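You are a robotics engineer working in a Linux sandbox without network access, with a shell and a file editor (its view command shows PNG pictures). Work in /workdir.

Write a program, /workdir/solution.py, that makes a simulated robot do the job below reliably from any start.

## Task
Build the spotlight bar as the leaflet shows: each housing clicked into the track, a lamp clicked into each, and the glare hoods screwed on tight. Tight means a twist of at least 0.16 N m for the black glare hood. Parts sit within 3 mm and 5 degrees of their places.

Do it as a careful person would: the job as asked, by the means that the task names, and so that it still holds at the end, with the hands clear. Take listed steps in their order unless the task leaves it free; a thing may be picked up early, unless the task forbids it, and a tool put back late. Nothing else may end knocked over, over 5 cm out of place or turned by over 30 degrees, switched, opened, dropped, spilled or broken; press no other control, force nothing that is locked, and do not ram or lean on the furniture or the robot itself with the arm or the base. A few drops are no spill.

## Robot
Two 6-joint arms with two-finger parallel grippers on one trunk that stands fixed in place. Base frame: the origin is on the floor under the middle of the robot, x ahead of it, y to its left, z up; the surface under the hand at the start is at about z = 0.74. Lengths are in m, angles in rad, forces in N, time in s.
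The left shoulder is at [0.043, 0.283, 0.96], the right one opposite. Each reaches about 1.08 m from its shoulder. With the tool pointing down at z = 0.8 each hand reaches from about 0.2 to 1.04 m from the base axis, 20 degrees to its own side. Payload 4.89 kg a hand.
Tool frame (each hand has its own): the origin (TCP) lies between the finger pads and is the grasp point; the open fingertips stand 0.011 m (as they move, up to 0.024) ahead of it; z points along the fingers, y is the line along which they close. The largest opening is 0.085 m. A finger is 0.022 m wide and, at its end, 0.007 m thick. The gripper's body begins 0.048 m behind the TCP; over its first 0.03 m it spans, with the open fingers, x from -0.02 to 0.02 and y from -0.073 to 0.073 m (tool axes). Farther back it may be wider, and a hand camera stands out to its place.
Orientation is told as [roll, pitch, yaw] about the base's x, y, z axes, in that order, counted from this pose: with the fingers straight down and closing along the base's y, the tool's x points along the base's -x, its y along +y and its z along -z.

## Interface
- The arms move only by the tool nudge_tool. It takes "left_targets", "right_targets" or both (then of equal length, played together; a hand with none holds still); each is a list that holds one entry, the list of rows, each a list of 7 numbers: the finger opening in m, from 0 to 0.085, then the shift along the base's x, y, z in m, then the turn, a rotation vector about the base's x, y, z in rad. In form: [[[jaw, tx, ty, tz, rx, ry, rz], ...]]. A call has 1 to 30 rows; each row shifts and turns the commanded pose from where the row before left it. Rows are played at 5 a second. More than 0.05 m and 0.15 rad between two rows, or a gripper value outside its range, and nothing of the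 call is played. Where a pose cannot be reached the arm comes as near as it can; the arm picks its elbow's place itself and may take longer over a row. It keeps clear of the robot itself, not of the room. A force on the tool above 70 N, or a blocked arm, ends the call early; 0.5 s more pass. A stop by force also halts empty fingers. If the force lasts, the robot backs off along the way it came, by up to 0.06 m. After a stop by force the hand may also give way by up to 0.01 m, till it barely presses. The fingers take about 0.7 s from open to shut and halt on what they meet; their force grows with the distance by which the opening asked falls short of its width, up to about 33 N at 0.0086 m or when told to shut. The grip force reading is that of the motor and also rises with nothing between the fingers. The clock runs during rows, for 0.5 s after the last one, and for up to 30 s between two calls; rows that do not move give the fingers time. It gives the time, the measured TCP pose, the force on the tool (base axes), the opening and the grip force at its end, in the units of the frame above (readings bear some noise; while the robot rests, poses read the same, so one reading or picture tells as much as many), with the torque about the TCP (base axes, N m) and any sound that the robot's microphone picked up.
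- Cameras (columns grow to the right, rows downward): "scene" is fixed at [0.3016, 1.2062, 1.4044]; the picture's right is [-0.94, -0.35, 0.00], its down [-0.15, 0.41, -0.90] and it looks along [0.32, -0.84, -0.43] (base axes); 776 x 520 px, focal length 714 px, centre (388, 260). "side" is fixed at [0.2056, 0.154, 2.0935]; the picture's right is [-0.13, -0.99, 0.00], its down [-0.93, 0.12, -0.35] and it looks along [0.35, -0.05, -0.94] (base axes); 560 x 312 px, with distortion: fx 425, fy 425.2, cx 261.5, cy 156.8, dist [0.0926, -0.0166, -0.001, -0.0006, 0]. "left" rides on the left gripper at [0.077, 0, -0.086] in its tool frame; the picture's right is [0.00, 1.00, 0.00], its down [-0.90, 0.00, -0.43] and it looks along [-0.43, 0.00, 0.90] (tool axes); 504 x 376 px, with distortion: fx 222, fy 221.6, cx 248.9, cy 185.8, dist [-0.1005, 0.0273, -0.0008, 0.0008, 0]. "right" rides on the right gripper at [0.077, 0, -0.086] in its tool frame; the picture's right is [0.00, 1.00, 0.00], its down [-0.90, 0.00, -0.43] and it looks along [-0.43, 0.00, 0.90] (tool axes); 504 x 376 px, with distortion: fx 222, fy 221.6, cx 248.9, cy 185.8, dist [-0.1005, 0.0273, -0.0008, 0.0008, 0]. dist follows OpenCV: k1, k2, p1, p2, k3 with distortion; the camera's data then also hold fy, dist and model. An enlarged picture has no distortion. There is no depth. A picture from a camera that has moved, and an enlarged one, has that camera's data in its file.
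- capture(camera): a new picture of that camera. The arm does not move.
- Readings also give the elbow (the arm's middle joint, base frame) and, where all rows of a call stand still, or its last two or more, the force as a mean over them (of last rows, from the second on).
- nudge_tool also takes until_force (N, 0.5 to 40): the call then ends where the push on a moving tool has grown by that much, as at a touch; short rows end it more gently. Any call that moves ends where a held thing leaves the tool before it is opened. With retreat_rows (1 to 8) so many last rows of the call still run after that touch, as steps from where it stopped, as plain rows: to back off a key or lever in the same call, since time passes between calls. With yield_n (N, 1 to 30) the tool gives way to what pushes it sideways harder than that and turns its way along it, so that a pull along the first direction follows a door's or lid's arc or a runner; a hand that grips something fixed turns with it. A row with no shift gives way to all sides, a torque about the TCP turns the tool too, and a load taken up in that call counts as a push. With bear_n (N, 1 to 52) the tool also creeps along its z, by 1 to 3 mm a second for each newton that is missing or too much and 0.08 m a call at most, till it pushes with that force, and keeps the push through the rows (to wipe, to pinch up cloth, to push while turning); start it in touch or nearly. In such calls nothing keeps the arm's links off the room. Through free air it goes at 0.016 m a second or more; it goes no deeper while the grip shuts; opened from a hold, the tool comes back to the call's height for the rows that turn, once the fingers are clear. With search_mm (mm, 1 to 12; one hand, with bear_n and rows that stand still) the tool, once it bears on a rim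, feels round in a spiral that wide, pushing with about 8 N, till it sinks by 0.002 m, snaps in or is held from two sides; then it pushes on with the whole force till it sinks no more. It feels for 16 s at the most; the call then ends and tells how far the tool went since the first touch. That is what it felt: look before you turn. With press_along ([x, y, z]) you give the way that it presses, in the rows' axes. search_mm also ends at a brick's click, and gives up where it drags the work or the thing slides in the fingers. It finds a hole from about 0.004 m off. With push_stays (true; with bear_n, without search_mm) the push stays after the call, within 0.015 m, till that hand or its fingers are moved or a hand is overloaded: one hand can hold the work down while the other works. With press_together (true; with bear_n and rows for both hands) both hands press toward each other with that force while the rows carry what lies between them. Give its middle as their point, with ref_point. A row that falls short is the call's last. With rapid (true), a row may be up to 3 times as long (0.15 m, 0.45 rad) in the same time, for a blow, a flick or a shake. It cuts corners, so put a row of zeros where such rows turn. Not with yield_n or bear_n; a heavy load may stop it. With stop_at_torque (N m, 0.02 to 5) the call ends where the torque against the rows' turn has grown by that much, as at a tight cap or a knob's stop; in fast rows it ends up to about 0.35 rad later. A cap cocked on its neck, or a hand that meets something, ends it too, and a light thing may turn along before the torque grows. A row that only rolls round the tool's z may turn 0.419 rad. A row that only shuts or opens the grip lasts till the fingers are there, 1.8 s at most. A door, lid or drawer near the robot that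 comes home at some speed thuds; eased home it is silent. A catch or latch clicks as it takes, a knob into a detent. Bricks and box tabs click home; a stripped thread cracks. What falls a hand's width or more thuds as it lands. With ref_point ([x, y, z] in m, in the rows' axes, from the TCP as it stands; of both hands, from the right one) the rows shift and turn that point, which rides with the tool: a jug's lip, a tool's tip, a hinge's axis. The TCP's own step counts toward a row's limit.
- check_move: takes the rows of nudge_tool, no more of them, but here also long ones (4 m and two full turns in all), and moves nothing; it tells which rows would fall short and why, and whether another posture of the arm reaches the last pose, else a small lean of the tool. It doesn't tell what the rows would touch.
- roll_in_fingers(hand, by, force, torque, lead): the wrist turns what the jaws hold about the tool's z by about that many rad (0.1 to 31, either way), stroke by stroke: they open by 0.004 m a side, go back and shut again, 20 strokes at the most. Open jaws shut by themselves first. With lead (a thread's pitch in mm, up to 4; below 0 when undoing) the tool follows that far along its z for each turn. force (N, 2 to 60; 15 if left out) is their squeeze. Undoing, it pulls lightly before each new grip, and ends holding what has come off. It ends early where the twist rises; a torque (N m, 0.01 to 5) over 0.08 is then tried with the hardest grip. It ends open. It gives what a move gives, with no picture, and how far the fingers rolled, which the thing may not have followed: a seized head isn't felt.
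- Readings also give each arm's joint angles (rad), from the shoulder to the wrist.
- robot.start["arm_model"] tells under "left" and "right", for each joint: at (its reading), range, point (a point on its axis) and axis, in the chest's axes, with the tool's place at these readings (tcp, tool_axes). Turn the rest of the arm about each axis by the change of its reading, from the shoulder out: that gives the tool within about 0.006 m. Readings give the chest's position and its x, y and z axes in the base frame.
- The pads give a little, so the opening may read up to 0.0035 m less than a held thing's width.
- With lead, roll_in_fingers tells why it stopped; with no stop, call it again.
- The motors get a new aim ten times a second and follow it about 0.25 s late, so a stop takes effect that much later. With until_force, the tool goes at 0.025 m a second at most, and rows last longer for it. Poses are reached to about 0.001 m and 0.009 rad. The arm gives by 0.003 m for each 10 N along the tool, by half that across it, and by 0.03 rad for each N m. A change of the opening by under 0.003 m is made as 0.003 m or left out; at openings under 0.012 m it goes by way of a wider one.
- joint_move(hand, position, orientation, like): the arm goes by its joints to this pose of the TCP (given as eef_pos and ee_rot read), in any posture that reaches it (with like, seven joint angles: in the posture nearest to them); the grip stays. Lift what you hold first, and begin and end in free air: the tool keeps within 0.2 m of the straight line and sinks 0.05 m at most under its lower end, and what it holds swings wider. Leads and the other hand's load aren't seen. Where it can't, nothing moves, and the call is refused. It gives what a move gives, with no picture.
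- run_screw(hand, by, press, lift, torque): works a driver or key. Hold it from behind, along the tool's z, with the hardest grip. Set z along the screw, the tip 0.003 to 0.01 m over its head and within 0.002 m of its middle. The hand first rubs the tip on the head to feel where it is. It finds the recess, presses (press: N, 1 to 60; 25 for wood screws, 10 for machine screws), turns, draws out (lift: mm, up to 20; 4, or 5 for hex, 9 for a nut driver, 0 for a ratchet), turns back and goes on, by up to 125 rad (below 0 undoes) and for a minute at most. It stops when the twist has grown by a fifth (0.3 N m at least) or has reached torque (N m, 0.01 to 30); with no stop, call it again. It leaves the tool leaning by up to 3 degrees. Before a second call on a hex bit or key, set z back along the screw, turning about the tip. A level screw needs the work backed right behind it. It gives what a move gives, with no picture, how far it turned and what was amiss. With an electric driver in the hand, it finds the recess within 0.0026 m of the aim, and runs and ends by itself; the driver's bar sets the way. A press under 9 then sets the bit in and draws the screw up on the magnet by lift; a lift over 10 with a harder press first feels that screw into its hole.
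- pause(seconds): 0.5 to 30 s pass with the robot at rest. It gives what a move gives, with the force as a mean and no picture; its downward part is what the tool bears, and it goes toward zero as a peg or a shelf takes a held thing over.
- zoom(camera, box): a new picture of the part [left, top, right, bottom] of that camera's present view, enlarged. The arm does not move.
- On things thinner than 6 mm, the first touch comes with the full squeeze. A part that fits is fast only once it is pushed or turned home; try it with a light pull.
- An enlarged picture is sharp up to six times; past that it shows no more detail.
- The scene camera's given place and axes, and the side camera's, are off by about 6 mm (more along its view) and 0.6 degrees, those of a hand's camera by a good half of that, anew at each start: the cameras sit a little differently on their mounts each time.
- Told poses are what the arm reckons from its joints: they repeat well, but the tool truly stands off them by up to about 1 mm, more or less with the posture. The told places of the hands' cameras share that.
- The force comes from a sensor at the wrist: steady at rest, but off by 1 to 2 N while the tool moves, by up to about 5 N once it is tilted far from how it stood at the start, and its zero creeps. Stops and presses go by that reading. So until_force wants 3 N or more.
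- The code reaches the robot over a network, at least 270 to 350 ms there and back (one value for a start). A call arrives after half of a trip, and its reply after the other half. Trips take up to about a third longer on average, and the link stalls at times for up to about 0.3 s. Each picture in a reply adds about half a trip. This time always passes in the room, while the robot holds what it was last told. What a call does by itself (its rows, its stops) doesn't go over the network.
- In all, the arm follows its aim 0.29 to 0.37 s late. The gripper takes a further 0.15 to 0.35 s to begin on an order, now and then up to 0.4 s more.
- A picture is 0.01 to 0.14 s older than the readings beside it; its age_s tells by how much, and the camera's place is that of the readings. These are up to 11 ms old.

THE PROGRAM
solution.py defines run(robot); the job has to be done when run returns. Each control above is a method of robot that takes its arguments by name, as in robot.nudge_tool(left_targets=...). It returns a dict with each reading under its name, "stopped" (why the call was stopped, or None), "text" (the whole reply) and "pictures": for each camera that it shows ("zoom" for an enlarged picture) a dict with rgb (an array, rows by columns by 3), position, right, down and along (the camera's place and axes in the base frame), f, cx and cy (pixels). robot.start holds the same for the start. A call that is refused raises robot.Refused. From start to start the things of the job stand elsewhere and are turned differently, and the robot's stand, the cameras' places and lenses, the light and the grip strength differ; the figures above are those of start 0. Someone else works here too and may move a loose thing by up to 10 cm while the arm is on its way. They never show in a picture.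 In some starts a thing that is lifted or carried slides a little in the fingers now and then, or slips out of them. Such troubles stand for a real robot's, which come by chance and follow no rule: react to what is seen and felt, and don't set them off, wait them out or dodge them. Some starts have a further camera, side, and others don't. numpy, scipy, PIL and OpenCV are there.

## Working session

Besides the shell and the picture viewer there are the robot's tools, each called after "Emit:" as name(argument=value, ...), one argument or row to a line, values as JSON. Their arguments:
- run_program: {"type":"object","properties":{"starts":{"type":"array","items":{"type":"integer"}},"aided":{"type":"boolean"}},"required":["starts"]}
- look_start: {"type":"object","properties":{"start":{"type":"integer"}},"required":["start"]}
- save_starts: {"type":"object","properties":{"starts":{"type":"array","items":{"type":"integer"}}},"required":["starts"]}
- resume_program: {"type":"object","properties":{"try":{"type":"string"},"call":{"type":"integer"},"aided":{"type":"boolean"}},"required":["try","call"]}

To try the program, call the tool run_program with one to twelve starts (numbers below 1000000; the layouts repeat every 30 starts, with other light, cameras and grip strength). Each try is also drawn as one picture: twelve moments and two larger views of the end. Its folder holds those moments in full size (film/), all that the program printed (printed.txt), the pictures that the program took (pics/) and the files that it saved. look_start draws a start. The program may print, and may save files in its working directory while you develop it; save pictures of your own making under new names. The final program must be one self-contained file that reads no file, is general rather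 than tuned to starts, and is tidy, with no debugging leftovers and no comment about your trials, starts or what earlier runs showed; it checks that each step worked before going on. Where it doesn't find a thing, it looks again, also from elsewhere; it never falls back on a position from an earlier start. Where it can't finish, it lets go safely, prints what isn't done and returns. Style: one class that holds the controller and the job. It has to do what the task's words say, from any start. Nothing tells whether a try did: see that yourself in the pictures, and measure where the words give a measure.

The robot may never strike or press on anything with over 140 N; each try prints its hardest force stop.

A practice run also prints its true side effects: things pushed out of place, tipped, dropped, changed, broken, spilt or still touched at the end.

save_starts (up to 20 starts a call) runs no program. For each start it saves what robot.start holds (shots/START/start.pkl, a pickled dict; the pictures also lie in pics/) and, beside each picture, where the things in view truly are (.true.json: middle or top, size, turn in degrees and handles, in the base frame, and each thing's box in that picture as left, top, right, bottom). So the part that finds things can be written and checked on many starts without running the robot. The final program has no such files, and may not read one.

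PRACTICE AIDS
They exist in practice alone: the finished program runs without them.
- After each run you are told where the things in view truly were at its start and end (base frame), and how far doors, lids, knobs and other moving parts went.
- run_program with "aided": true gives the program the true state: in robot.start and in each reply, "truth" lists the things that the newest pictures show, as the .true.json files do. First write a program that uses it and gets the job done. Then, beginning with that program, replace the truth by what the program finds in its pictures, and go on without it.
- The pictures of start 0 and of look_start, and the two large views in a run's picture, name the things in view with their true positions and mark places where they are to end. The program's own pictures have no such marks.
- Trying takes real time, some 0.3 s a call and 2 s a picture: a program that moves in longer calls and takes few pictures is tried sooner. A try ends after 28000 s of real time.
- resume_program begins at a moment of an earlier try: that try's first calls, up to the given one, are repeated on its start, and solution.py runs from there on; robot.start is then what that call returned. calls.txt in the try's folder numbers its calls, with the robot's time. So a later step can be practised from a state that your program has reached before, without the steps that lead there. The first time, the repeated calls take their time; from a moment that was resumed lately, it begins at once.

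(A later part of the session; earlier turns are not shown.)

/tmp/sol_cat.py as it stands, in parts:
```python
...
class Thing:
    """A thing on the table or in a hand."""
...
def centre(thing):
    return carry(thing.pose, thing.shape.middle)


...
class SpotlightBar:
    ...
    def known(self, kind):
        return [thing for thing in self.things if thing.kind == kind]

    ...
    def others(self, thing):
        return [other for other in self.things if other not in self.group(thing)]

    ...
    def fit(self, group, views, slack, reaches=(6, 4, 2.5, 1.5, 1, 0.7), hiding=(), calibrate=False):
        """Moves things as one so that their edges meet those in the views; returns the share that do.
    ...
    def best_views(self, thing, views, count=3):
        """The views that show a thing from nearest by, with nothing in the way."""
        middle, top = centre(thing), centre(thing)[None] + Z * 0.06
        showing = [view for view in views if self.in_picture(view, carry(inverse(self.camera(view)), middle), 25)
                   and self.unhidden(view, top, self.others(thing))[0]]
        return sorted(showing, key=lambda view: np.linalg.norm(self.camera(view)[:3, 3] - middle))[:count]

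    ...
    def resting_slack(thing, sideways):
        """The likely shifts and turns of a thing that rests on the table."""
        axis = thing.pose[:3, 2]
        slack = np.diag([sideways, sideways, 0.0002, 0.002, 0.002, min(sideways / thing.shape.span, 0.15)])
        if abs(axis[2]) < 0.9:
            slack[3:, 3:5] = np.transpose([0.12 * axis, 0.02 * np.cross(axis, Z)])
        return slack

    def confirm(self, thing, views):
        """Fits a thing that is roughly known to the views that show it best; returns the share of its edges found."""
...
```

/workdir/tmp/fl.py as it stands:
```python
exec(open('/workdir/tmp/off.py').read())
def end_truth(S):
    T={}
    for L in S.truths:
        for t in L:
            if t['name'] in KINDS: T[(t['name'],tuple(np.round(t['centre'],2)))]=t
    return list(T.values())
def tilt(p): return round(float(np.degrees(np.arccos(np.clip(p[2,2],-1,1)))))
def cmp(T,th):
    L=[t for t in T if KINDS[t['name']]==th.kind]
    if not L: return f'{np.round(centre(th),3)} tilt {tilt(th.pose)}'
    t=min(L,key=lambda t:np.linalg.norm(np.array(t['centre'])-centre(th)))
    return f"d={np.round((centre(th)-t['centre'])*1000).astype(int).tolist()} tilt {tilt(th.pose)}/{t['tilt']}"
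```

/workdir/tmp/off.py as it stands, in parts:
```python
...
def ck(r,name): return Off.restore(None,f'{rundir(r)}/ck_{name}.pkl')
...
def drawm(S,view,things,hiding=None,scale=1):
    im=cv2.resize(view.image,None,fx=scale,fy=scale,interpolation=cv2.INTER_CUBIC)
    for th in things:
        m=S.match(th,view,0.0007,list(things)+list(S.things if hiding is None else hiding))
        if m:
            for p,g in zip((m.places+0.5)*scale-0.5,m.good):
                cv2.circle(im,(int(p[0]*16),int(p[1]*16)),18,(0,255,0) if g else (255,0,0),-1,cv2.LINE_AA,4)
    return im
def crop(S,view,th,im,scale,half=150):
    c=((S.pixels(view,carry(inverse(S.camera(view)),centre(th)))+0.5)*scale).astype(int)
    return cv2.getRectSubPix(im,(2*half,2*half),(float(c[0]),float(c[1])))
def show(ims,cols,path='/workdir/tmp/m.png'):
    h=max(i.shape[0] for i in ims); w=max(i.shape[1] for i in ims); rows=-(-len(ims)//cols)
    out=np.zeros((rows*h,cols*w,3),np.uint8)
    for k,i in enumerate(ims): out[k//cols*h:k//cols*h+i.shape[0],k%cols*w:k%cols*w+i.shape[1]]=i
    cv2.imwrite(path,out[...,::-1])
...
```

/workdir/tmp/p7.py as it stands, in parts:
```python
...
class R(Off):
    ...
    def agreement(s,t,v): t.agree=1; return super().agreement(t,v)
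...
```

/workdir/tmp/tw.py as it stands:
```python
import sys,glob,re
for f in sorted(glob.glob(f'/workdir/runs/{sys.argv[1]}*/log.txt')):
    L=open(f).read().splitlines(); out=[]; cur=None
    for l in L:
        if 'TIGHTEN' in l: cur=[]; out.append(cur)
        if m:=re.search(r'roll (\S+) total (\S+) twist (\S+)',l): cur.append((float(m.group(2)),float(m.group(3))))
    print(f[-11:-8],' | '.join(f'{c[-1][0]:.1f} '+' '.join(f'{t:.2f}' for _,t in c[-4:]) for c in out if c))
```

Emit:
run_program(
  starts=[432,433,434,435,436,437,438,439,440,441,442,443],
)

```text
start 432: the program ran to its end; ended at 884 s after 300 calls; force stops 0; side effects: none; picture: runs/028_start432/film.png
truly, at the start (base frame, m): white lighting track middle [0.76, -0.05, 0.753], turned -89.0 degrees; white spot housing middle [0.48, 0.033, 0.762], turned -18.0 degrees; white spot housing middle [0.875, 0.116, 0.762], turned 174.0 degrees; white spot housing middle [0.533, 0.265, 0.762], turned -152.0 degrees; reflector lamp middle [0.721, -0.354, 0.782], turned -93.0 degrees; reflector lamp middle [0.789, -0.357, 0.782], turned -93.0 degrees; reflector lamp middle [0.857, -0.36, 0.782], turned -93.0 degrees; black glare hood middle [0.719, 0.25, 0.762], turned 11.0 degrees; black glare hood middle [0.841, 0.255, 0.762], turned 141.0 degrees; black glare hood middle [0.63, -0.156, 0.762], turned 123.0 degrees; wooden lamp block middle [0.789, -0.357, 0.757], turned -93.0 degrees
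truly, at the end (base frame, m): white lighting track middle [0.76, -0.05, 0.753], turned -90.0 degrees; white spot housing middle [0.759, 0.075, 0.8], turned 91.0 degrees; white spot housing middle [0.761, -0.175, 0.8], turned 90.0 degrees; white spot housing middle [0.76, -0.05, 0.8], turned 90.0 degrees; reflector lamp middle [0.759, 0.075, 0.844], turned -63.0 degrees; reflector lamp middle [0.76, -0.05, 0.844], turned -62.0 degrees; reflector lamp middle [0.761, -0.175, 0.844], turned -92.0 degrees; black glare hood middle [0.759, 0.075, 0.863], turned -5.0 degrees; black glare hood middle [0.76, -0.05, 0.863], turned 133.0 degrees; black glare hood middle [0.761, -0.175, 0.863], turned 128.0 degrees
fast 9 calls 300 real 1260 |

start 433: the program ran to its end; ended at 933 s after 320 calls; force stops 0; side effects: none; picture: runs/028_start433/film.png
truly, at the start (base frame, m): white lighting track middle [0.743, 0.12, 0.753], turned -92.0 degrees; white spot housing middle [0.689, 0.383, 0.762], turned -177.0 degrees; white spot housing middle [0.869, 0.228, 0.762], turned 145.0 degrees; white spot housing middle [0.554, 0.216, 0.762], turned 42.0 degrees; reflector lamp middle [0.716, -0.181, 0.782], turned -98.0 degrees; reflector lamp middle [0.784, -0.191, 0.782], turned -98.0 degrees; reflector lamp middle [0.851, -0.201, 0.782], turned -98.0 degrees; black glare hood middle [0.677, 0.473, 0.762], turned -174.0 degrees; black glare hood middle [0.562, 0.105, 0.762], turned 14.0 degrees; black glare hood middle [0.49, 0.355, 0.762], turned 106.0 degrees; wooden lamp block middle [0.784, -0.191, 0.757], turned -98.0 degrees
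truly, at the end (base frame, m): white lighting track middle [0.743, 0.12, 0.753], turned -93.0 degrees; white spot housing middle [0.737, -0.005, 0.8], turned 88.0 degrees; white spot housing middle [0.743, 0.12, 0.8], turned 87.0 degrees; white spot housing middle [0.749, 0.245, 0.8], turned 88.0 degrees; reflector lamp middle [0.749, 0.245, 0.844], turned -71.0 degrees; reflector lamp middle [0.743, 0.12, 0.844], turned -41.0 degrees; reflector lamp middle [0.737, -0.005, 0.844], turned -71.0 degrees; black glare hood middle [0.749, 0.245, 0.863], turned 167.0 degrees; black glare hood middle [0.737, -0.005, 0.863], turned 22.0 degrees; black glare hood middle [0.743, 0.12, 0.863], turned 114.0 degrees
fast 9 calls 320 real 1371 | [76] SET DOWN

start 434: the program ran to its end; ended at 897 s after 312 calls; force stops 0; side effects: none; picture: runs/028_start434/film.png
truly, at the start (base frame, m): white lighting track middle [0.826, 0.091, 0.753], turned -94.0 degrees; white spot housing middle [0.49, 0.148, 0.762], turned 27.0 degrees; white spot housing middle [0.7, 0.281, 0.762], turned -179.0 degrees; white spot housing middle [0.701, 0.155, 0.762], turned 8.0 degrees; reflector lamp middle [0.668, -0.25, 0.782], turned -114.0 degrees; reflector lamp middle [0.73, -0.278, 0.782], turned -114.0 degrees; reflector lamp middle [0.792, -0.306, 0.782], turned -114.0 degrees; black glare hood middle [0.442, 0.313, 0.762], turned 4.0 degrees; black glare hood middle [0.407, -0.046, 0.762], turned 158.0 degrees; black glare hood middle [0.686, -0.037, 0.762], turned 38.0 degrees; wooden lamp block middle [0.73, -0.278, 0.757], turned -114.0 degrees
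truly, at the end (base frame, m): white lighting track middle [0.826, 0.091, 0.753], turned -93.0 degrees; white spot housing middle [0.833, 0.216, 0.8], turned 87.0 degrees; white spot housing middle [0.819, -0.034, 0.8], turned 87.0 degrees; white spot housing middle [0.826, 0.091, 0.8], turned 87.0 degrees; reflector lamp middle [0.833, 0.216, 0.844], turned -88.0 degrees; reflector lamp middle [0.819, -0.034, 0.844], turned -88.0 degrees; reflector lamp middle [0.826, 0.091, 0.844], turned -89.0 degrees; black glare hood middle [0.826, 0.091, 0.863], turned 15.0 degrees; black glare hood middle [0.819, -0.034, 0.863], turned 163.0 degrees; black glare hood middle [0.833, 0.216, 0.863], turned 73.0 degrees
fast 9 calls 312 real 1313 |

start 435: the program ran to its end; ended at 1120 s after 398 calls; force stops 0; side effects: none; picture: runs/028_start435/film.png
truly, at the start (base frame, m): white lighting track middle [0.528, 0.154, 0.753], turned 178.0 degrees; white spot housing middle [0.739, 0.032, 0.762], turned -65.0 degrees; white spot housing middle [0.63, -0.035, 0.762], turned 165.0 degrees; white spot housing middle [0.705, 0.283, 0.762], turned 78.0 degrees; reflector lamp middle [0.661, -0.335, 0.782], turned -112.0 degrees; reflector lamp middle [0.724, -0.361, 0.782], turned -112.0 degrees; reflector lamp middle [0.787, -0.387, 0.782], turned -112.0 degrees; black glare hood middle [0.807, 0.165, 0.762], turned 133.0 degrees; black glare hood middle [0.589, -0.168, 0.762], turned -95.0 degrees; black glare hood middle [0.713, -0.163, 0.762], turned 84.0 degrees; wooden lamp block middle [0.724, -0.361, 0.757], turned -112.0 degrees
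truly, at the end (base frame, m): white lighting track middle [0.528, 0.153, 0.753], turned 178.0 degrees; white spot housing middle [0.528, 0.153, 0.8], turned 178.0 degrees; white spot housing middle [0.403, 0.157, 0.8], turned 178.0 degrees; white spot housing middle [0.653, 0.148, 0.8], turned -2.0 degrees; reflector lamp middle [0.653, 0.148, 0.844], turned -97.0 degrees; reflector lamp middle [0.403, 0.157, 0.844], turned -55.0 degrees; reflector lamp middle [0.528, 0.153, 0.844], turned -98.0 degrees; black glare hood middle [0.403, 0.157, 0.863], turned 122.0 degrees; black glare hood middle [0.653, 0.148, 0.863], turned -51.0 degrees; black glare hood middle [0.528, 0.153, 0.863], turned 102.0 degrees
fast 9 calls 398 real 1661 | the housing has slipped out of the fingers.

start 436: the program ran to its end; ended at 861 s after 298 calls; force stops 0; side effects: none; picture: runs/028_start436/film.png
truly, at the start (base frame, m): white lighting track middle [0.718, 0.048, 0.753], turned 89.0 degrees; white spot housing middle [0.722, 0.357, 0.762], turned 8.0 degrees; white spot housing middle [0.589, 0.371, 0.762], turned 15.0 degrees; white spot housing middle [0.564, 0.105, 0.762], turned 141.0 degrees; reflector lamp middle [0.589, -0.316, 0.782], turned -93.0 degrees; reflector lamp middle [0.657, -0.32, 0.782], turned -93.0 degrees; reflector lamp middle [0.725, -0.325, 0.782], turned -93.0 degrees; black glare hood middle [0.454, -0.075, 0.762], turned 90.0 degrees; black glare hood middle [0.81, 0.094, 0.762], turned -72.0 degrees; black glare hood middle [0.871, -0.236, 0.762], turned -61.0 degrees; wooden lamp block middle [0.657, -0.32, 0.757], turned -93.0 degrees
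truly, at the end (base frame, m): white lighting track middle [0.718, 0.049, 0.753], turned 89.0 degrees; white spot housing middle [0.717, -0.076, 0.8], turned 90.0 degrees; white spot housing middle [0.718, 0.049, 0.8], turned 89.0 degrees; white spot housing middle [0.719, 0.174, 0.8], turned 89.0 degrees; reflector lamp middle [0.719, 0.174, 0.844], turned -65.0 degrees; reflector lamp middle [0.718, 0.049, 0.844], turned -64.0 degrees; reflector lamp middle [0.717, -0.076, 0.844], turned -64.0 degrees; black glare hood middle [0.717, -0.076, 0.863], turned 100.0 degrees; black glare hood middle [0.719, 0.174, 0.863], turned 27.0 degrees; black glare hood middle [0.718, 0.049, 0.863], turned -24.0 degrees
fast 9 calls 298 real 1245 |

start 437: the program ran to its end; ended at 990 s after 337 calls; force stops 0; side effects: none; picture: runs/028_start437/film.png
truly, at the start (base frame, m): white lighting track middle [0.529, -0.154, 0.753], turned -1.0 degrees; white spot housing middle [0.58, 0.189, 0.762], turned -127.0 degrees; white spot housing middle [0.816, 0.241, 0.762], turned 107.0 degrees; white spot housing middle [0.628, 0.009, 0.762], turned -82.0 degrees; reflector lamp middle [0.558, -0.314, 0.782], turned -96.0 degrees; reflector lamp middle [0.626, -0.322, 0.782], turned -96.0 degrees; reflector lamp middle [0.694, -0.329, 0.782], turned -96.0 degrees; black glare hood middle [0.502, 0.087, 0.762], turned -90.0 degrees; black glare hood middle [0.685, 0.318, 0.762], turned 67.0 degrees; black glare hood middle [0.811, 0.024, 0.762], turned -31.0 degrees; wooden lamp block middle [0.626, -0.322, 0.757], turned -96.0 degrees
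truly, at the end (base frame, m): white lighting track middle [0.53, -0.154, 0.753], turned -1.0 degrees; white spot housing middle [0.655, -0.157, 0.8], turned 178.0 degrees; white spot housing middle [0.405, -0.151, 0.8], turned -1.0 degrees; white spot housing middle [0.53, -0.154, 0.8], turned -2.0 degrees; reflector lamp middle [0.53, -0.154, 0.844], turned -69.0 degrees; reflector lamp middle [0.655, -0.157, 0.844], turned -102.0 degrees; reflector lamp middle [0.405, -0.151, 0.844], turned -72.0 degrees; black glare hood middle [0.405, -0.151, 0.863], turned -73.0 degrees; black glare hood middle [0.53, -0.154, 0.863], turned 32.0 degrees; black glare hood middle [0.655, -0.157, 0.863], turned -26.0 degrees
fast 9 calls 337 real 1422 | the housing has slipped out of the fingers. | [105] SET DOWN

start 438: the program ran to its end; ended at 1010 s after 354 calls; force stops 0; side effects: none; picture: runs/028_start438/film.png
truly, at the start (base frame, m): white lighting track middle [0.731, 0.028, 0.753], turned -92.0 degrees; white spot housing middle [0.539, 0.382, 0.762], turned 132.0 degrees; white spot housing middle [0.774, 0.312, 0.762], turned -115.0 degrees; white spot housing middle [0.782, 0.452, 0.762], turned -144.0 degrees; reflector lamp middle [0.566, -0.243, 0.782], turned -102.0 degrees; reflector lamp middle [0.633, -0.257, 0.782], turned -102.0 degrees; reflector lamp middle [0.699, -0.272, 0.782], turned -102.0 degrees; black glare hood middle [0.497, -0.14, 0.762], turned -86.0 degrees; black glare hood middle [0.407, 0.109, 0.762], turned 124.0 degrees; black glare hood middle [0.827, -0.027, 0.762], turned -69.0 degrees; wooden lamp block middle [0.633, -0.257, 0.757], turned -102.0 degrees
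truly, at the end (base frame, m): white lighting track middle [0.732, 0.029, 0.753], turned -92.0 degrees; white spot housing middle [0.737, 0.154, 0.8], turned 88.0 degrees; white spot housing middle [0.727, -0.096, 0.8], turned 88.0 degrees; white spot housing middle [0.732, 0.029, 0.8], turned 88.0 degrees; reflector lamp middle [0.737, 0.154, 0.844], turned -78.0 degrees; reflector lamp middle [0.727, -0.096, 0.844], turned -75.0 degrees; reflector lamp middle [0.732, 0.029, 0.844], turned -74.0 degrees; black glare hood middle [0.737, 0.154, 0.863], turned -44.0 degrees; black glare hood middle [0.732, 0.029, 0.863], turned 117.0 degrees; black glare hood middle [0.727, -0.096, 0.863], turned -91.0 degrees
fast 9 calls 354 real 1483 | the fingers met something on their way to the housing.

start 439: the program ran to its end; ended at 849 s after 298 calls; force stops 0; side effects: none; picture: runs/028_start439/film.png
truly, at the start (base frame, m): white lighting track middle [0.681, -0.052, 0.753], turned -89.0 degrees; white spot housing middle [0.82, 0.038, 0.762], turned 168.0 degrees; white spot housing middle [0.854, 0.352, 0.762], turned -40.0 degrees; white spot housing middle [0.831, 0.18, 0.762], turned -148.0 degrees; reflector lamp middle [0.657, -0.377, 0.782], turned -77.0 degrees; reflector lamp middle [0.724, -0.362, 0.782], turned -77.0 degrees; reflector lamp middle [0.79, -0.347, 0.782], turned -77.0 degrees; black glare hood middle [0.613, 0.244, 0.762], turned 77.0 degrees; black glare hood middle [0.568, 0.145, 0.762], turned -127.0 degrees; black glare hood middle [0.499, -0.07, 0.762], turned 155.0 degrees; wooden lamp block middle [0.724, -0.362, 0.757], turned -77.0 degrees
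truly, at the end (base frame, m): white lighting track middle [0.68, -0.052, 0.753], turned -90.0 degrees; white spot housing middle [0.68, -0.052, 0.8], turned 90.0 degrees; white spot housing middle [0.681, -0.177, 0.8], turned 91.0 degrees; white spot housing middle [0.679, 0.073, 0.8], turned 90.0 degrees; reflector lamp middle [0.68, -0.052, 0.844], turned -46.0 degrees; reflector lamp middle [0.681, -0.177, 0.844], turned -77.0 degrees; reflector lamp middle [0.679, 0.073, 0.844], turned -47.0 degrees; black glare hood middle [0.68, -0.052, 0.863], turned 63.0 degrees; black glare hood middle [0.679, 0.073, 0.863], turned -117.0 degrees; black glare hood middle [0.681, -0.177, 0.863], turned 151.0 degrees
fast 9 calls 298 real 1230 |

start 440: the program ran to its end; ended at 902 s after 324 calls; force stops 0; side effects: none; picture: runs/028_start440/film.png
truly, at the start (base frame, m): white lighting track middle [0.666, -0.109, 0.753], turned -91.0 degrees; white spot housing middle [0.498, -0.007, 0.762], turned 48.0 degrees; white spot housing middle [0.799, -0.155, 0.762], turned 108.0 degrees; white spot housing middle [0.785, 0.037, 0.762], turned -120.0 degrees; reflector lamp middle [0.7, -0.363, 0.782], turned -95.0 degrees; reflector lamp middle [0.768, -0.369, 0.782], turned -95.0 degrees; reflector lamp middle [0.835, -0.375, 0.782], turned -95.0 degrees; black glare hood middle [0.732, 0.148, 0.762], turned 108.0 degrees; black glare hood middle [0.542, 0.221, 0.762], turned 8.0 degrees; black glare hood middle [0.776, -0.272, 0.762], turned 169.0 degrees; wooden lamp block middle [0.768, -0.369, 0.757], turned -95.0 degrees; leaflet middle [0.959, -0.075, 0.873], turned -90.0 degrees
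truly, at the end (base frame, m): white lighting track middle [0.666, -0.108, 0.753], turned -91.0 degrees; white spot housing middle [0.669, 0.017, 0.8], turned 89.0 degrees; white spot housing middle [0.664, -0.233, 0.8], turned 88.0 degrees; white spot housing middle [0.666, -0.108, 0.8], turned 89.0 degrees; reflector lamp middle [0.666, -0.108, 0.844], turned -70.0 degrees; reflector lamp middle [0.664, -0.233, 0.844], turned -96.0 degrees; reflector lamp middle [0.669, 0.017, 0.844], turned -66.0 degrees; black glare hood middle [0.664, -0.233, 0.863], turned 91.0 degrees; black glare hood middle [0.666, -0.108, 0.863], turned -17.0 degrees; black glare hood middle [0.669, 0.017, 0.863], turned -160.0 degrees
fast 9 calls 324 real 1299 | [62] SET DOWN | [90] SET DOWN

start 441: the program ran to its end; ended at 863 s after 298 calls; force stops 0; side effects: none; picture: runs/028_start441/film.png
truly, at the start (base frame, m): white lighting track middle [0.722, 0.106, 0.753], turned -97.0 degrees; white spot housing middle [0.741, 0.463, 0.762], turned 38.0 degrees; white spot housing middle [0.498, 0.213, 0.762], turned -169.0 degrees; white spot housing middle [0.948, 0.429, 0.762], turned 179.0 degrees; reflector lamp middle [0.692, -0.24, 0.782], turned -53.0 degrees; reflector lamp middle [0.746, -0.199, 0.782], turned -53.0 degrees; reflector lamp middle [0.801, -0.159, 0.782], turned -53.0 degrees; black glare hood middle [0.842, 0.207, 0.762], turned -92.0 degrees; black glare hood middle [0.462, 0.089, 0.762], turned -18.0 degrees; black glare hood middle [0.6, 0.126, 0.762], turned -49.0 degrees; wooden lamp block middle [0.746, -0.199, 0.757], turned -53.0 degrees
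truly, at the end (base frame, m): white lighting track middle [0.722, 0.107, 0.753], turned -97.0 degrees; white spot housing middle [0.738, 0.231, 0.8], turned 83.0 degrees; white spot housing middle [0.722, 0.107, 0.8], turned 83.0 degrees; white spot housing middle [0.706, -0.017, 0.8], turned 83.0 degrees; reflector lamp middle [0.706, -0.017, 0.844], turned -31.0 degrees; reflector lamp middle [0.722, 0.107, 0.844], turned -31.0 degrees; reflector lamp middle [0.738, 0.231, 0.844], turned -38.0 degrees; black glare hood middle [0.722, 0.107, 0.863], turned -107.0 degrees; black glare hood middle [0.738, 0.231, 0.863], turned 10.0 degrees; black glare hood middle [0.706, -0.017, 0.863], turned -49.0 degrees
fast 9 calls 298 real 1296 |

start 442: the program ran to its end; ended at 940 s after 351 calls; force stops 0; side effects: none; picture: runs/028_start442/film.png
truly, at the start (base frame, m): white lighting track middle [0.705, -0.17, 0.753], turned 66.0 degrees; white spot housing middle [0.521, 0.261, 0.762], turned -150.0 degrees; white spot housing middle [0.677, 0.174, 0.762], turned 135.0 degrees; white spot housing middle [0.607, 0.126, 0.762], turned 56.0 degrees; reflector lamp middle [0.612, -0.437, 0.782], turned -108.0 degrees; reflector lamp middle [0.677, -0.457, 0.782], turned -108.0 degrees; reflector lamp middle [0.742, -0.478, 0.782], turned -108.0 degrees; black glare hood middle [0.511, -0.025, 0.762], turned 156.0 degrees; black glare hood middle [0.487, -0.255, 0.762], turned -123.0 degrees; black glare hood middle [0.508, -0.172, 0.762], turned 124.0 degrees; wooden lamp block middle [0.677, -0.457, 0.757], turned -108.0 degrees
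truly, at the end (base frame, m): white lighting track middle [0.705, -0.169, 0.753], turned 66.0 degrees; white spot housing middle [0.653, -0.283, 0.8], turned 66.0 degrees; white spot housing middle [0.756, -0.055, 0.8], turned 66.0 degrees; white spot housing middle [0.705, -0.169, 0.8], turned 66.0 degrees; reflector lamp middle [0.756, -0.055, 0.844], turned -71.0 degrees; reflector lamp middle [0.653, -0.283, 0.844], turned -72.0 degrees; reflector lamp middle [0.705, -0.169, 0.844], turned -72.0 degrees; black glare hood middle [0.756, -0.055, 0.863], turned 143.0 degrees; black glare hood middle [0.653, -0.283, 0.863], turned -107.0 degrees; black glare hood middle [0.705, -0.169, 0.863], turned 130.0 degrees; wooden lamp block middle [0.677, -0.457, 0.757], turned -108.0 degrees
fast 9 calls 351 real 1347 | the hood isn't where it was.

start 443: the program ran to its end; ended at 877 s after 314 calls; force stops 0; side effects: none; picture: runs/028_start443/film.png
truly, at the start (base frame, m): white lighting track middle [0.77, 0.075, 0.753], turned -90.0 degrees; white spot housing middle [0.885, 0.098, 0.762], turned -32.0 degrees; white spot housing middle [0.91, 0.471, 0.762], turned -168.0 degrees; white spot housing middle [0.598, 0.472, 0.762], turned 1.0 degrees; reflector lamp middle [0.612, -0.183, 0.782], turned -94.0 degrees; reflector lamp middle [0.68, -0.188, 0.782], turned -94.0 degrees; reflector lamp middle [0.748, -0.192, 0.782], turned -94.0 degrees; black glare hood middle [0.728, 0.336, 0.762], turned 176.0 degrees; black glare hood middle [0.615, 0.223, 0.762], turned 122.0 degrees; black glare hood middle [0.646, 0.002, 0.762], turned -45.0 degrees; wooden lamp block middle [0.68, -0.188, 0.757], turned -94.0 degrees
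truly, at the end (base frame, m): white lighting track middle [0.77, 0.075, 0.753], turned -90.0 degrees; white spot housing middle [0.77, -0.05, 0.8], turned 90.0 degrees; white spot housing middle [0.771, 0.2, 0.8], turned 90.0 degrees; white spot housing middle [0.77, 0.075, 0.8], turned 90.0 degrees; reflector lamp middle [0.771, 0.2, 0.844], turned -64.0 degrees; reflector lamp middle [0.77, 0.075, 0.844], turned -94.0 degrees; reflector lamp middle [0.77, -0.05, 0.844], turned -64.0 degrees; black glare hood middle [0.77, 0.075, 0.863], turned 165.0 degrees; black glare hood middle [0.771, 0.2, 0.863], turned 132.0 degrees; black glare hood middle [0.77, -0.05, 0.863], turned -32.0 degrees
fast 9 calls 314 real 1263 | [79] SET DOWN
```

```bash
cd /workdir; python3 tmp/tw.py 028; for r in 028_start435 028_start438 028_start442 027_start430; do echo == $r; grep -v -e '] roll' -e '] bar' -e '] left' -e '] press' -e '] sight' -e TIGHTEN runs/$r/log.txt | cut -c1-150; done
```

```text
432 18.7 0.16 0.19 0.22 0.25 | 18.7 0.15 0.20 0.24 0.26 | 18.7 0.14 0.18 0.21 0.24
433 18.7 0.17 0.22 0.25 0.28 | 18.7 0.20 0.23 0.25 0.28 | 18.7 0.19 0.21 0.23 0.27
434 18.7 0.14 0.19 0.20 0.28 | 18.7 0.12 0.17 0.19 0.24 | 18.7 0.14 0.16 0.19 0.22
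435 18.7 0.13 0.18 0.22 0.25 | 18.6 0.11 0.13 0.19 0.23 | 18.7 0.15 0.18 0.23 0.25
436 18.7 0.17 0.20 0.23 0.25 | 18.7 0.13 0.16 0.20 0.22 | 18.7 -0.14 0.19 0.21 0.25
437 18.7 0.17 0.20 0.22 0.28 | 18.6 -0.12 0.19 0.22 0.25 | 18.6 0.14 0.16 0.20 0.23
438 18.7 0.16 0.16 0.20 0.22 | 18.7 0.13 0.18 0.21 0.25 | 18.7 0.13 0.18 0.21 0.24
439 18.7 0.14 0.17 0.19 0.23 | 18.7 0.16 0.21 0.24 0.27 | 18.7 0.15 0.18 0.22 0.25
440 18.7 0.19 0.21 0.22 0.26 | 18.7 0.16 0.16 0.21 0.25 | 18.6 0.16 0.17 0.21 0.27
441 18.7 0.13 0.16 0.20 0.24 | 18.7 0.17 0.20 0.22 0.26 | 18.7 0.14 0.16 0.19 0.22
442 18.6 0.11 0.14 0.18 0.22 | 18.7 0.14 0.17 0.17 0.23 | 18.7 0.13 0.15 0.19 0.23
443 18.7 0.16 0.18 0.22 0.25 | 18.7 0.15 0.21 0.22 0.26 | 18.7 0.19 0.21 0.23 0.27
== 028_start435
[18] stock False table 0.74 trac[0.53, 0.148, 0.753] leaf[0.925, -0.042, 0.762] hous[0.711, 0.279, 0.762] hous[0.742, 0.028, 0.762] hous[0.632, -0.032
[48] stock True table 0.74 trac[0.529, 0.151, 0.753] leaf[0.925, -0.042, 0.762] hous[0.71, 0.277, 0.762] hous[0.743, 0.035, 0.762] hous[0.633, -0.032,
[58] calibrate right True 0.7406836577220641
[69] calibrate left True 0.7396809118755142
[69] stock False table 0.7397 trac[0.528, 0.152, 0.753] leaf[0.92, -0.044, 0.762] hous[0.706, 0.282, 0.762] hous[0.739, 0.031, 0.762] hous[0.631, -0.0
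[69] PICK housing left 0.79 [0.7245 0.2777 0.7677] 0.063
[77] load housing [-0.1  0.8 -0.3] [ 0.003 -0.001  0.001] [0.89, 0.89, 0.89, 0.89, 0.89, 0.89, 0.89, 0.89, 0.89, 0.89, 0.48, 0.1, 0.15, 0.43, 0.42, 0.
[85] PICK housing left 0.95 [0.7227 0.0237 0.768 ] 0.063
[92] RECOVER
Looking again, since the housing has slipped out of the fingers.
[110] fallen housing [0.7185 0.0271 0.7622] tilt 90 False False 0.86 any
[110] stock False table 0.7397 trac[0.528, 0.153, 0.753] leaf[0.92, -0.044, 0.762] hous[0.63, -0.034, 0.763] hood[0.588, -0.17, 0.762] hood[0.714, -0.
[140] fallen lamp [ 0.7232 -0.3612  0.7817] tilt 0 False False 0.72 any
[140] stock True table 0.7397 trac[0.529, 0.152, 0.753] leaf[0.92, -0.044, 0.763] hous[0.63, -0.035, 0.763] hood[0.588, -0.169, 0.762] hood[0.713, -0.
[140] PICK housing left 0.79 [0.7004 0.0209 0.7672] 0.063
[150] load housing [ 0.1  0.4 -0.5] [0.001 0.    0.009] [0.96]
[158] load housing [0.1 0.  0. ] [ 0.    -0.001 -0.   ] [0.97]
[165] PICK housing right 0.79 [ 0.635  -0.0161  0.7686] 0.063
[174] load housing [0.4 0.2 0.4] [ 0.    -0.003  0.   ] [1.0]
[181] PICK lamp right 0.0 [ 0.6604 -0.3355  0.8168] 0.053
[190] load lamp [-0.7 -0.3  0.8] [-0.001  0.003 -0.015] [0.94]
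[197] PICK lamp right 0.0 [ 0.7232 -0.3612  0.8164] 0.053
[206] load lamp [-0.1 -0.3  1.1] [0.001 0.003 0.003] [0.95]
[213] PICK lamp right 0.0 [ 0.7864 -0.3873  0.8168] 0.053
[221] load lamp [-0.5 -0.5  0.8] [-0.003  0.006  0.01 ] [0.92]
[230] PICK hood left 0.0 [ 0.5889 -0.1677  0.7776] 0.067
[239] load hood [0.6 0.  0.7] [ 0.004  0.003 -0.01 ] [0.87, 0.87, 0.87, 0.39, 0.82, 0.73, 0.35, 0.62, 0.87, 0.35, 0.4, 0.47, 0.45, 0.33, 0.1, 0.25]
[286] PICK hood left 0.0 [0.8064 0.1643 0.7775] 0.067
[296] load hood [0.2 0.2 0.7] [0.001 0.005 0.004] [0.83, 0.81, 0.84, 0.45, 0.7, 0.68, 0.27, 0.55, 0.81, 0.36, 0.44, 0.36, 0.43, 0.48, 0.2, 0.33]
[340] PICK hood right 0.0 [ 0.7143 -0.1627  0.7776] 0.067
[350] load hood [0.7 0.1 1.7] [-0.001  0.005 -0.008] [0.83, 0.83, 0.83, 0.38, 0.73, 0.5, 0.16, 0.58, 0.89, 0.59, 0.46, 0.32, 0.43, 0.44, 0.2, 0.21]
== 028_start438
[18] stock True table 0.74 trac[0.735, 0.027, 0.753] leaf[0.901, 0.075, 0.762] hous[0.785, 0.451, 0.762] hous[0.543, 0.38, 0.763] hous[0.777, 0.311, 0
[28] calibrate right True 0.7396980375128597
[39] calibrate left True 0.7402075753604177
[39] stock True table 0.7402 trac[0.731, 0.028, 0.753] leaf[0.897, 0.076, 0.762] hous[0.781, 0.452, 0.763] hous[0.539, 0.382, 0.763] hous[0.774, 0.312
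[39] PICK housing left 0.79 [0.5533 0.3945 0.7683] 0.063
[47] load housing [-0.3  0.2  0.2] [ 0.001  0.001 -0.007] [0.97]
[54] PICK housing left 0.79 [0.7701 0.4677 0.767 ] 0.063
[58] RECOVER
Looking again, since the fingers met something on their way to the housing.
[76] stock False table 0.7402 trac[0.731, 0.028, 0.753] leaf[0.897, 0.077, 0.762] hous[0.774, 0.312, 0.762] hood[0.827, -0.027, 0.762] hood[0.497, -0.
[106] fallen housing [0.7394 0.5237 0.7627] tilt 90 False False 0.85 any
[106] stock True table 0.7402 trac[0.731, 0.028, 0.753] leaf[0.898, 0.076, 0.762] hous[0.774, 0.311, 0.762] hood[0.827, -0.027, 0.762] hood[0.497, -0.
[106] PICK housing left 0.79 [0.7271 0.5385 0.7678] 0.063
[117] load housing [-0.5  0.1 -0.4] [ 0.002  0.002 -0.018] [0.94]
[124] PICK housing left 0.79 [0.7564 0.3197 0.7672] 0.063
[134] load housing [-0.4  0.3 -0.1] [ 0.001  0.004 -0.002] [0.97]
[141] PICK lamp right 0.0 [ 0.6988 -0.272   0.8167] 0.053
[150] load lamp [-0.3  0.3  0.1] [-0.002  0.003  0.004] [0.94]
[158] PICK lamp right 0.0 [ 0.6326 -0.2573  0.8168] 0.053
[166] load lamp [-0.4  0.4  0.1] [ 0.     0.002 -0.006] [0.95]
[173] PICK lamp left 0.0 [ 0.5663 -0.2432  0.8168] 0.053
[182] load lamp [-0.4  0.4 -0. ] [0.    0.004 0.006] [0.94]
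[189] PICK hood right 0.0 [0.407  0.1083 0.778 ] 0.067
[198] load hood [0.3 0.5 0.7] [-0.003  0.001 -0.016] [0.89, 0.9, 0.89, 0.36, 0.85, 0.72, 0.35, 0.66, 0.85, 0.32, 0.47, 0.47, 0.47, 0.48, 0.16, 0.26]
[242] PICK hood left 0.0 [ 0.497  -0.1397  0.7781] 0.067
[251] load hood [-0.4  0.6  0.7] [ 0.002 -0.    -0.02 ] [0.89, 0.88, 0.89, 0.35, 0.83, 0.65, 0.35, 0.66, 0.89, 0.33, 0.55, 0.51, 0.46, 0.22, 0.24, 0.2
[297] PICK hood right 0.0 [ 0.8267 -0.0268  0.778 ] 0.067
[306] load hood [-0.   0.5 -0.8] [-0.003 -0.004  0.001] [0.89, 0.89, 0.89, 0.47, 0.91, 0.65, 0.23, 0.61, 0.89, 0.31, 0.45, 0.47, 0.44, 0.49, 0.14, 0.2
== 028_start442
[18] stock False table 0.74 trac[0.71, -0.166, 0.753] leaf[0.868, -0.03, 0.762] hous[0.523, 0.259, 0.762] hous[0.609, 0.12, 0.762] hous[0.68, 0.174, 0
[48] stock True table 0.74 trac[0.709, -0.175, 0.753] leaf[0.867, -0.027, 0.762] hous[0.52, 0.262, 0.762] hous[0.611, 0.125, 0.762] hous[0.681, 0.177,
[58] calibrate right True 0.740295144743431
[70] calibrate left True 0.7401320255639333
[70] stock True table 0.7401 trac[0.706, -0.171, 0.753] leaf[0.866, -0.027, 0.762] hous[0.521, 0.262, 0.762] hous[0.608, 0.127, 0.762] hous[0.675, 0.1
[70] PICK housing left 0.79 [0.6892 0.1877 0.7674] 0.063
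[79] load housing [0.2 0.4 0. ] [ 0.002 -0.001  0.006] [0.97]
[86] PICK housing left 0.79 [0.6229 0.1151 0.7678] 0.063
[94] load housing [0.2 1.1 0. ] [ 0.004 -0.    -0.004] [1.0]
[101] PICK housing left 0.79 [0.5117 0.2787 0.768 ] 0.063
[110] load housing [ 0.1  0.3 -0. ] [ 0.002  0.    -0.013] [1.0]
[117] PICK lamp right 0.0 [ 0.7418 -0.4784  0.8166] 0.053
[127] load lamp [-0.2  0.1  0.3] [ 0.     0.002 -0.118] [0.95]
[134] PICK lamp right 0.0 [ 0.6777 -0.4577  0.8167] 0.053
[142] load lamp [-0.4  0.1  0.1] [ 0.001  0.003 -0.017] [0.99]
[149] PICK lamp right 0.0 [ 0.6127 -0.4368  0.8167] 0.053
[157] load lamp [-0.3  0.3  0.3] [0.002 0.    0.018] [0.98]
[164] PICK hood right 0.0 [ 0.5085 -0.1725  0.7781] 0.067
[172] load hood [ 0.2 -0.   0.9] [0.003 0.002 0.03 ] [0.9, 0.95]
[217] PICK hood right 0.0 [ 0.4879 -0.2557  0.7783] 0.067
[225] load hood [0.3 0.  0.4] [ 0.001 -0.001 -0.037] [0.91]
[272] PICK hood right 0.0 [ 0.5117 -0.0251  0.778 ] 0.067
[274] RECOVER
Looking again, since the hood isn't where it was.
[293] fallen hood [0.5873 0.0368 0.7626] tilt 0 False False 0.99 any
[293] stock True table 0.7401 trac[0.705, -0.17, 0.753] leaf[0.866, -0.027, 0.762] bloc[0.68, -0.452, 0.757] hous[0.756, -0.056, 0.8] hous[0.705, -0.1
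[293] PICK hood right 0.0 [0.5873 0.0368 0.7783] 0.067
[301] load hood [0.1 0.1 0.5] [ 0.001 -0.     0.008] [0.95]
== 027_start430
[18] stock True table 0.74 trac[0.861, -0.102, 0.753] leaf[0.976, -0.184, 0.762] hous[0.937, 0.257, 0.763] hous[0.686, 0.34, 0.763] hous[0.48, 0.181, 
[28] calibrate right True 0.740232145720865
[38] calibrate left True 0.740528534204413
[38] stock True table 0.7405 trac[0.859, -0.102, 0.753] leaf[0.973, -0.185, 0.762] hous[0.937, 0.256, 0.763] hous[0.686, 0.339, 0.763] hous[0.48, 0.18
[38] PICK housing right 0.79 [0.4641 0.1913 0.7674] 0.063
[47] load housing [-0.4  0.6 -0.6] [ 0.002  0.002 -0.014] [0.97]
[55] PICK housing left 0.79 [0.9253 0.2404 0.7676] 0.063
[64] load housing [-0.3  0.8  0. ] [ 0.002  0.003 -0.007] [0.99]
[71] PICK housing left 0.79 [0.6738 0.3247 0.7679] 0.063
[79] load housing [-0.3  0.6  0.2] [ 0.002  0.004 -0.002] [1.0]
[86] PICK lamp right 0.0 [ 0.7864 -0.3755  0.8167] 0.053
[96] load lamp [-0.1  0.2 -3.2] [ 0.001  0.003 -0.114] [0.97]
[103] PICK lamp right 0.0 [ 0.7194 -0.3868  0.8168] 0.053
[111] load lamp [-0.5  0.2  0.4] [-0.     0.003  0.005] [0.95]
[119] PICK lamp right 0.35 [ 0.6468 -0.3984  0.8192] 0.053
[127] load lamp [-0.7  0.2  0. ] [ 0.001 -0.005  0.016] [0.88, 0.91, 0.46, 0.38, 0.91, 0.35, 0.38, 0.88, 0.45, 0.43, 0.4, 0.41, 0.29, 0.31, 0.36, 0.33
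[135] PICK hood right 0.0 [ 0.5836 -0.0118  0.7782] 0.067
[143] load hood [-0.3  0.1  0.6] [ 0.001 -0.     0.01 ] [0.97]
[190] PICK hood right 0.0 [ 0.6647 -0.0437  0.7782] 0.067
[198] load hood [-0.1  0.   0.7] [-0.004  0.002 -0.011] [0.93]
[244] PICK hood left 0.35 [ 0.718  -0.1857  0.7775] 0.067
[253] load hood [ 0.5 -0.1  1.2] [0.005 0.008 0.016] [0.95]
```

```bash
cd /workdir; sed -n 55,60p runs/028_start438/tap.txt | cut -c1-260; python3 tmp/p7.py 0 1 '028_start435/ck_s*' '028_start442/ck_s*'; cat > tmp/q1.py <<'EOF'
exec(open('/workdir/tmp/fl.py').read())
S=ck(435,'s69'); ims=[]
for th in S.known('lamp'):
    print(centre(th),[round(S.fit([Thing('lamp',th.pose)],[v],S.resting_slack(th,0.01),(12, 8, 5, 3, 2, 1),S.others(th)),2) for v in S.best_views(th,S.views,4)],S.confirm(th,S.views),S.agreement(th,S.views))
    for v in S.best_views(th,S.views,4):
        pr=Thing('lamp',th.pose); S.fit([pr],[v],S.resting_slack(th,0.004),(4, 3, 2, 1),S.others(th))
        ims.append(crop(S,v,pr,drawm(S,v,[pr],S.others(th),6),6,140))
show(ims,4)
EOF
python3 tmp/q1.py
```

```text
55 t=154.6 nudge_tool left {'rows': (30, 0.063, [0.0403, 0.3143, -0.0391, -1.8917, 0.9964, 1.3372])} -> p[0.77, 0.4681, 0.8363] r[0.007, 0.824, 2.196] F[-0.4, -1.6, 0.0] T[0.16, -0.02, 0.12] w0.0632 g0.0 stop=None []
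56 capture left
57 t=157.3 nudge_tool left {'until_force': 8, 'rows': (3, 0.063, [0.0, -0.0008, -0.0185, 0.0335, 0.0184, 0.0126])} -> p[0.77, 0.4669, 0.8182] r[-0.002, 0.787, 2.199] F[-0.8, -1.2, -0.2] T[0.12, -0.07, 0.1] w0.0632 g0.1 stop=None []
58 t=161.1 nudge_tool left {'until_force': 5, 'rows': (15, 0.063, [0.0, 0.0, -0.0504, 0.0, 0.0, 0.0])} -> p[0.77, 0.4674, 0.7693] r[-0.002, 0.787, 2.199] F[-1.0, -1.0, -0.1] T[0.12, -0.08, 0.12] w0.0632 g0.0 stop=stopped in row 15 (left hand): the force on the
59 t=163.2 nudge_tool left {'rows': (6, 0.063, [0.0, 0.0, 0.07, 0.0, 0.0, 0.0])} -> p[0.7699, 0.4674, 0.8394] r[-0.002, 0.787, 2.199] F[-0.3, -1.2, -0.2] T[0.14, -0.02, 0.05] w0.0632 g0.0 stop=None []
60 t=169.2 nudge_tool left {'rows': (25, 0.063, [-0.2699, -0.0674, 0.2408, 1.1197, -0.1999, -1.98])} -> p[0.5002, 0.4012, 1.0797] r[0.002, 0.0, 0.0] F[0.2, 0.3, 0.1] T[-0.03, 0.03, 0.0] w0.0632 g0.1 stop=None []
028_435 s110 8 False 27s hous[0.719, 0.027, 0.762]t90=0.86g
028_435 s140 22 True 73s lamp[0.723, -0.361, 0.782]t0=0.72g
028_435 s18 8 False 24s lea0.89 hou0.88 hou0.88 hou0.82 hoo0.84 hoo0.83 lam0.74 lam0.70 lam0.73
028_435 s48 22 True 12s hoo0.62
028_435 s69 22 True 77s lamp[0.723, -0.361, 0.782]t0=0.80g NEW lamp[0.723, -0.361, 0.782]
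028_442 s18 8 False 17s lea0.88 hou0.86 hou0.82 hou0.77 lam0.89 lam0.88 lam0.75
028_442 s293 8 True 3s hood[0.587, 0.037, 0.763]t0=0.99g
028_442 s48 22 True 9s hoo0.79 hoo0.71 hoo0.71
028_442 s70 22 True 2s
[ 0.6627 -0.3335  0.7821] [np.float64(0.8), np.float64(0.75), np.float64(0.88), np.float64(0.61)] 0.8359375 0.8359375
[ 0.7894 -0.386   0.7821] [np.float64(0.88), np.float64(0.7), np.float64(0.91), np.float64(0.79)] 0.8926282051282051 0.909375
[1.145  0.3375 0.7542] [] 0.0 0.0
```

View /workdir/tmp/m.png

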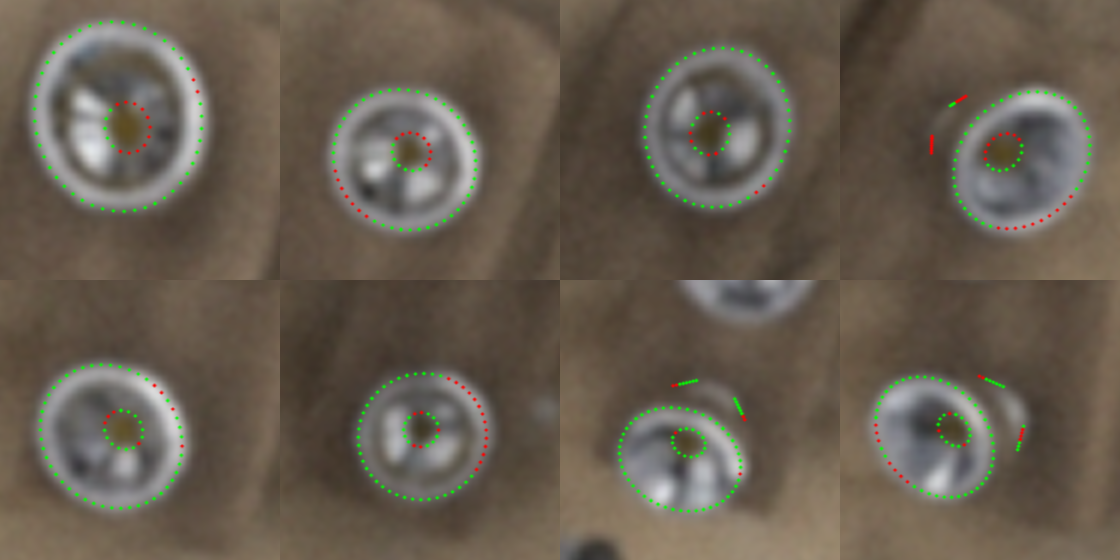

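```bash
cd /workdir; grep -n "^58\b\|^58 " runs/028_start438/calls.txt | cut -c1-300; sed -n 58p runs/028_start438/tap.txt; cat > tmp/q2.py <<'EOF'
exec(open('/workdir/tmp/fl.py').read())
S=ck(438,'v56'); a=S.last_view.image
S=ck(438,'s76'); 
show([a,S.views[0].image,S.views[3].image,ck(438,'s106').views[14].image],2)
EOF
python3 tmp/q2.py
```

```text
58:58 161.1 s nudge_tool
58 t=161.1 nudge_tool left {'until_force': 5, 'rows': (15, 0.063, [0.0, 0.0, -0.0504, 0.0, 0.0, 0.0])} -> p[0.77, 0.4674, 0.7693] r[-0.002, 0.787, 2.199] F[-1.0, -1.0, -0.1] T[0.12, -0.08, 0.12] w0.0632 g0.0 stop=stopped in row 15 (left hand): the force on the tool changed by as much as was asked; the commanded pose now lies on the row's line, as far along as the tool got ["stopped in row 15 (left hand): the force on the tool changed by as much as was asked; the commanded pose now lies on the row's line, as far along as the tool got"]
```

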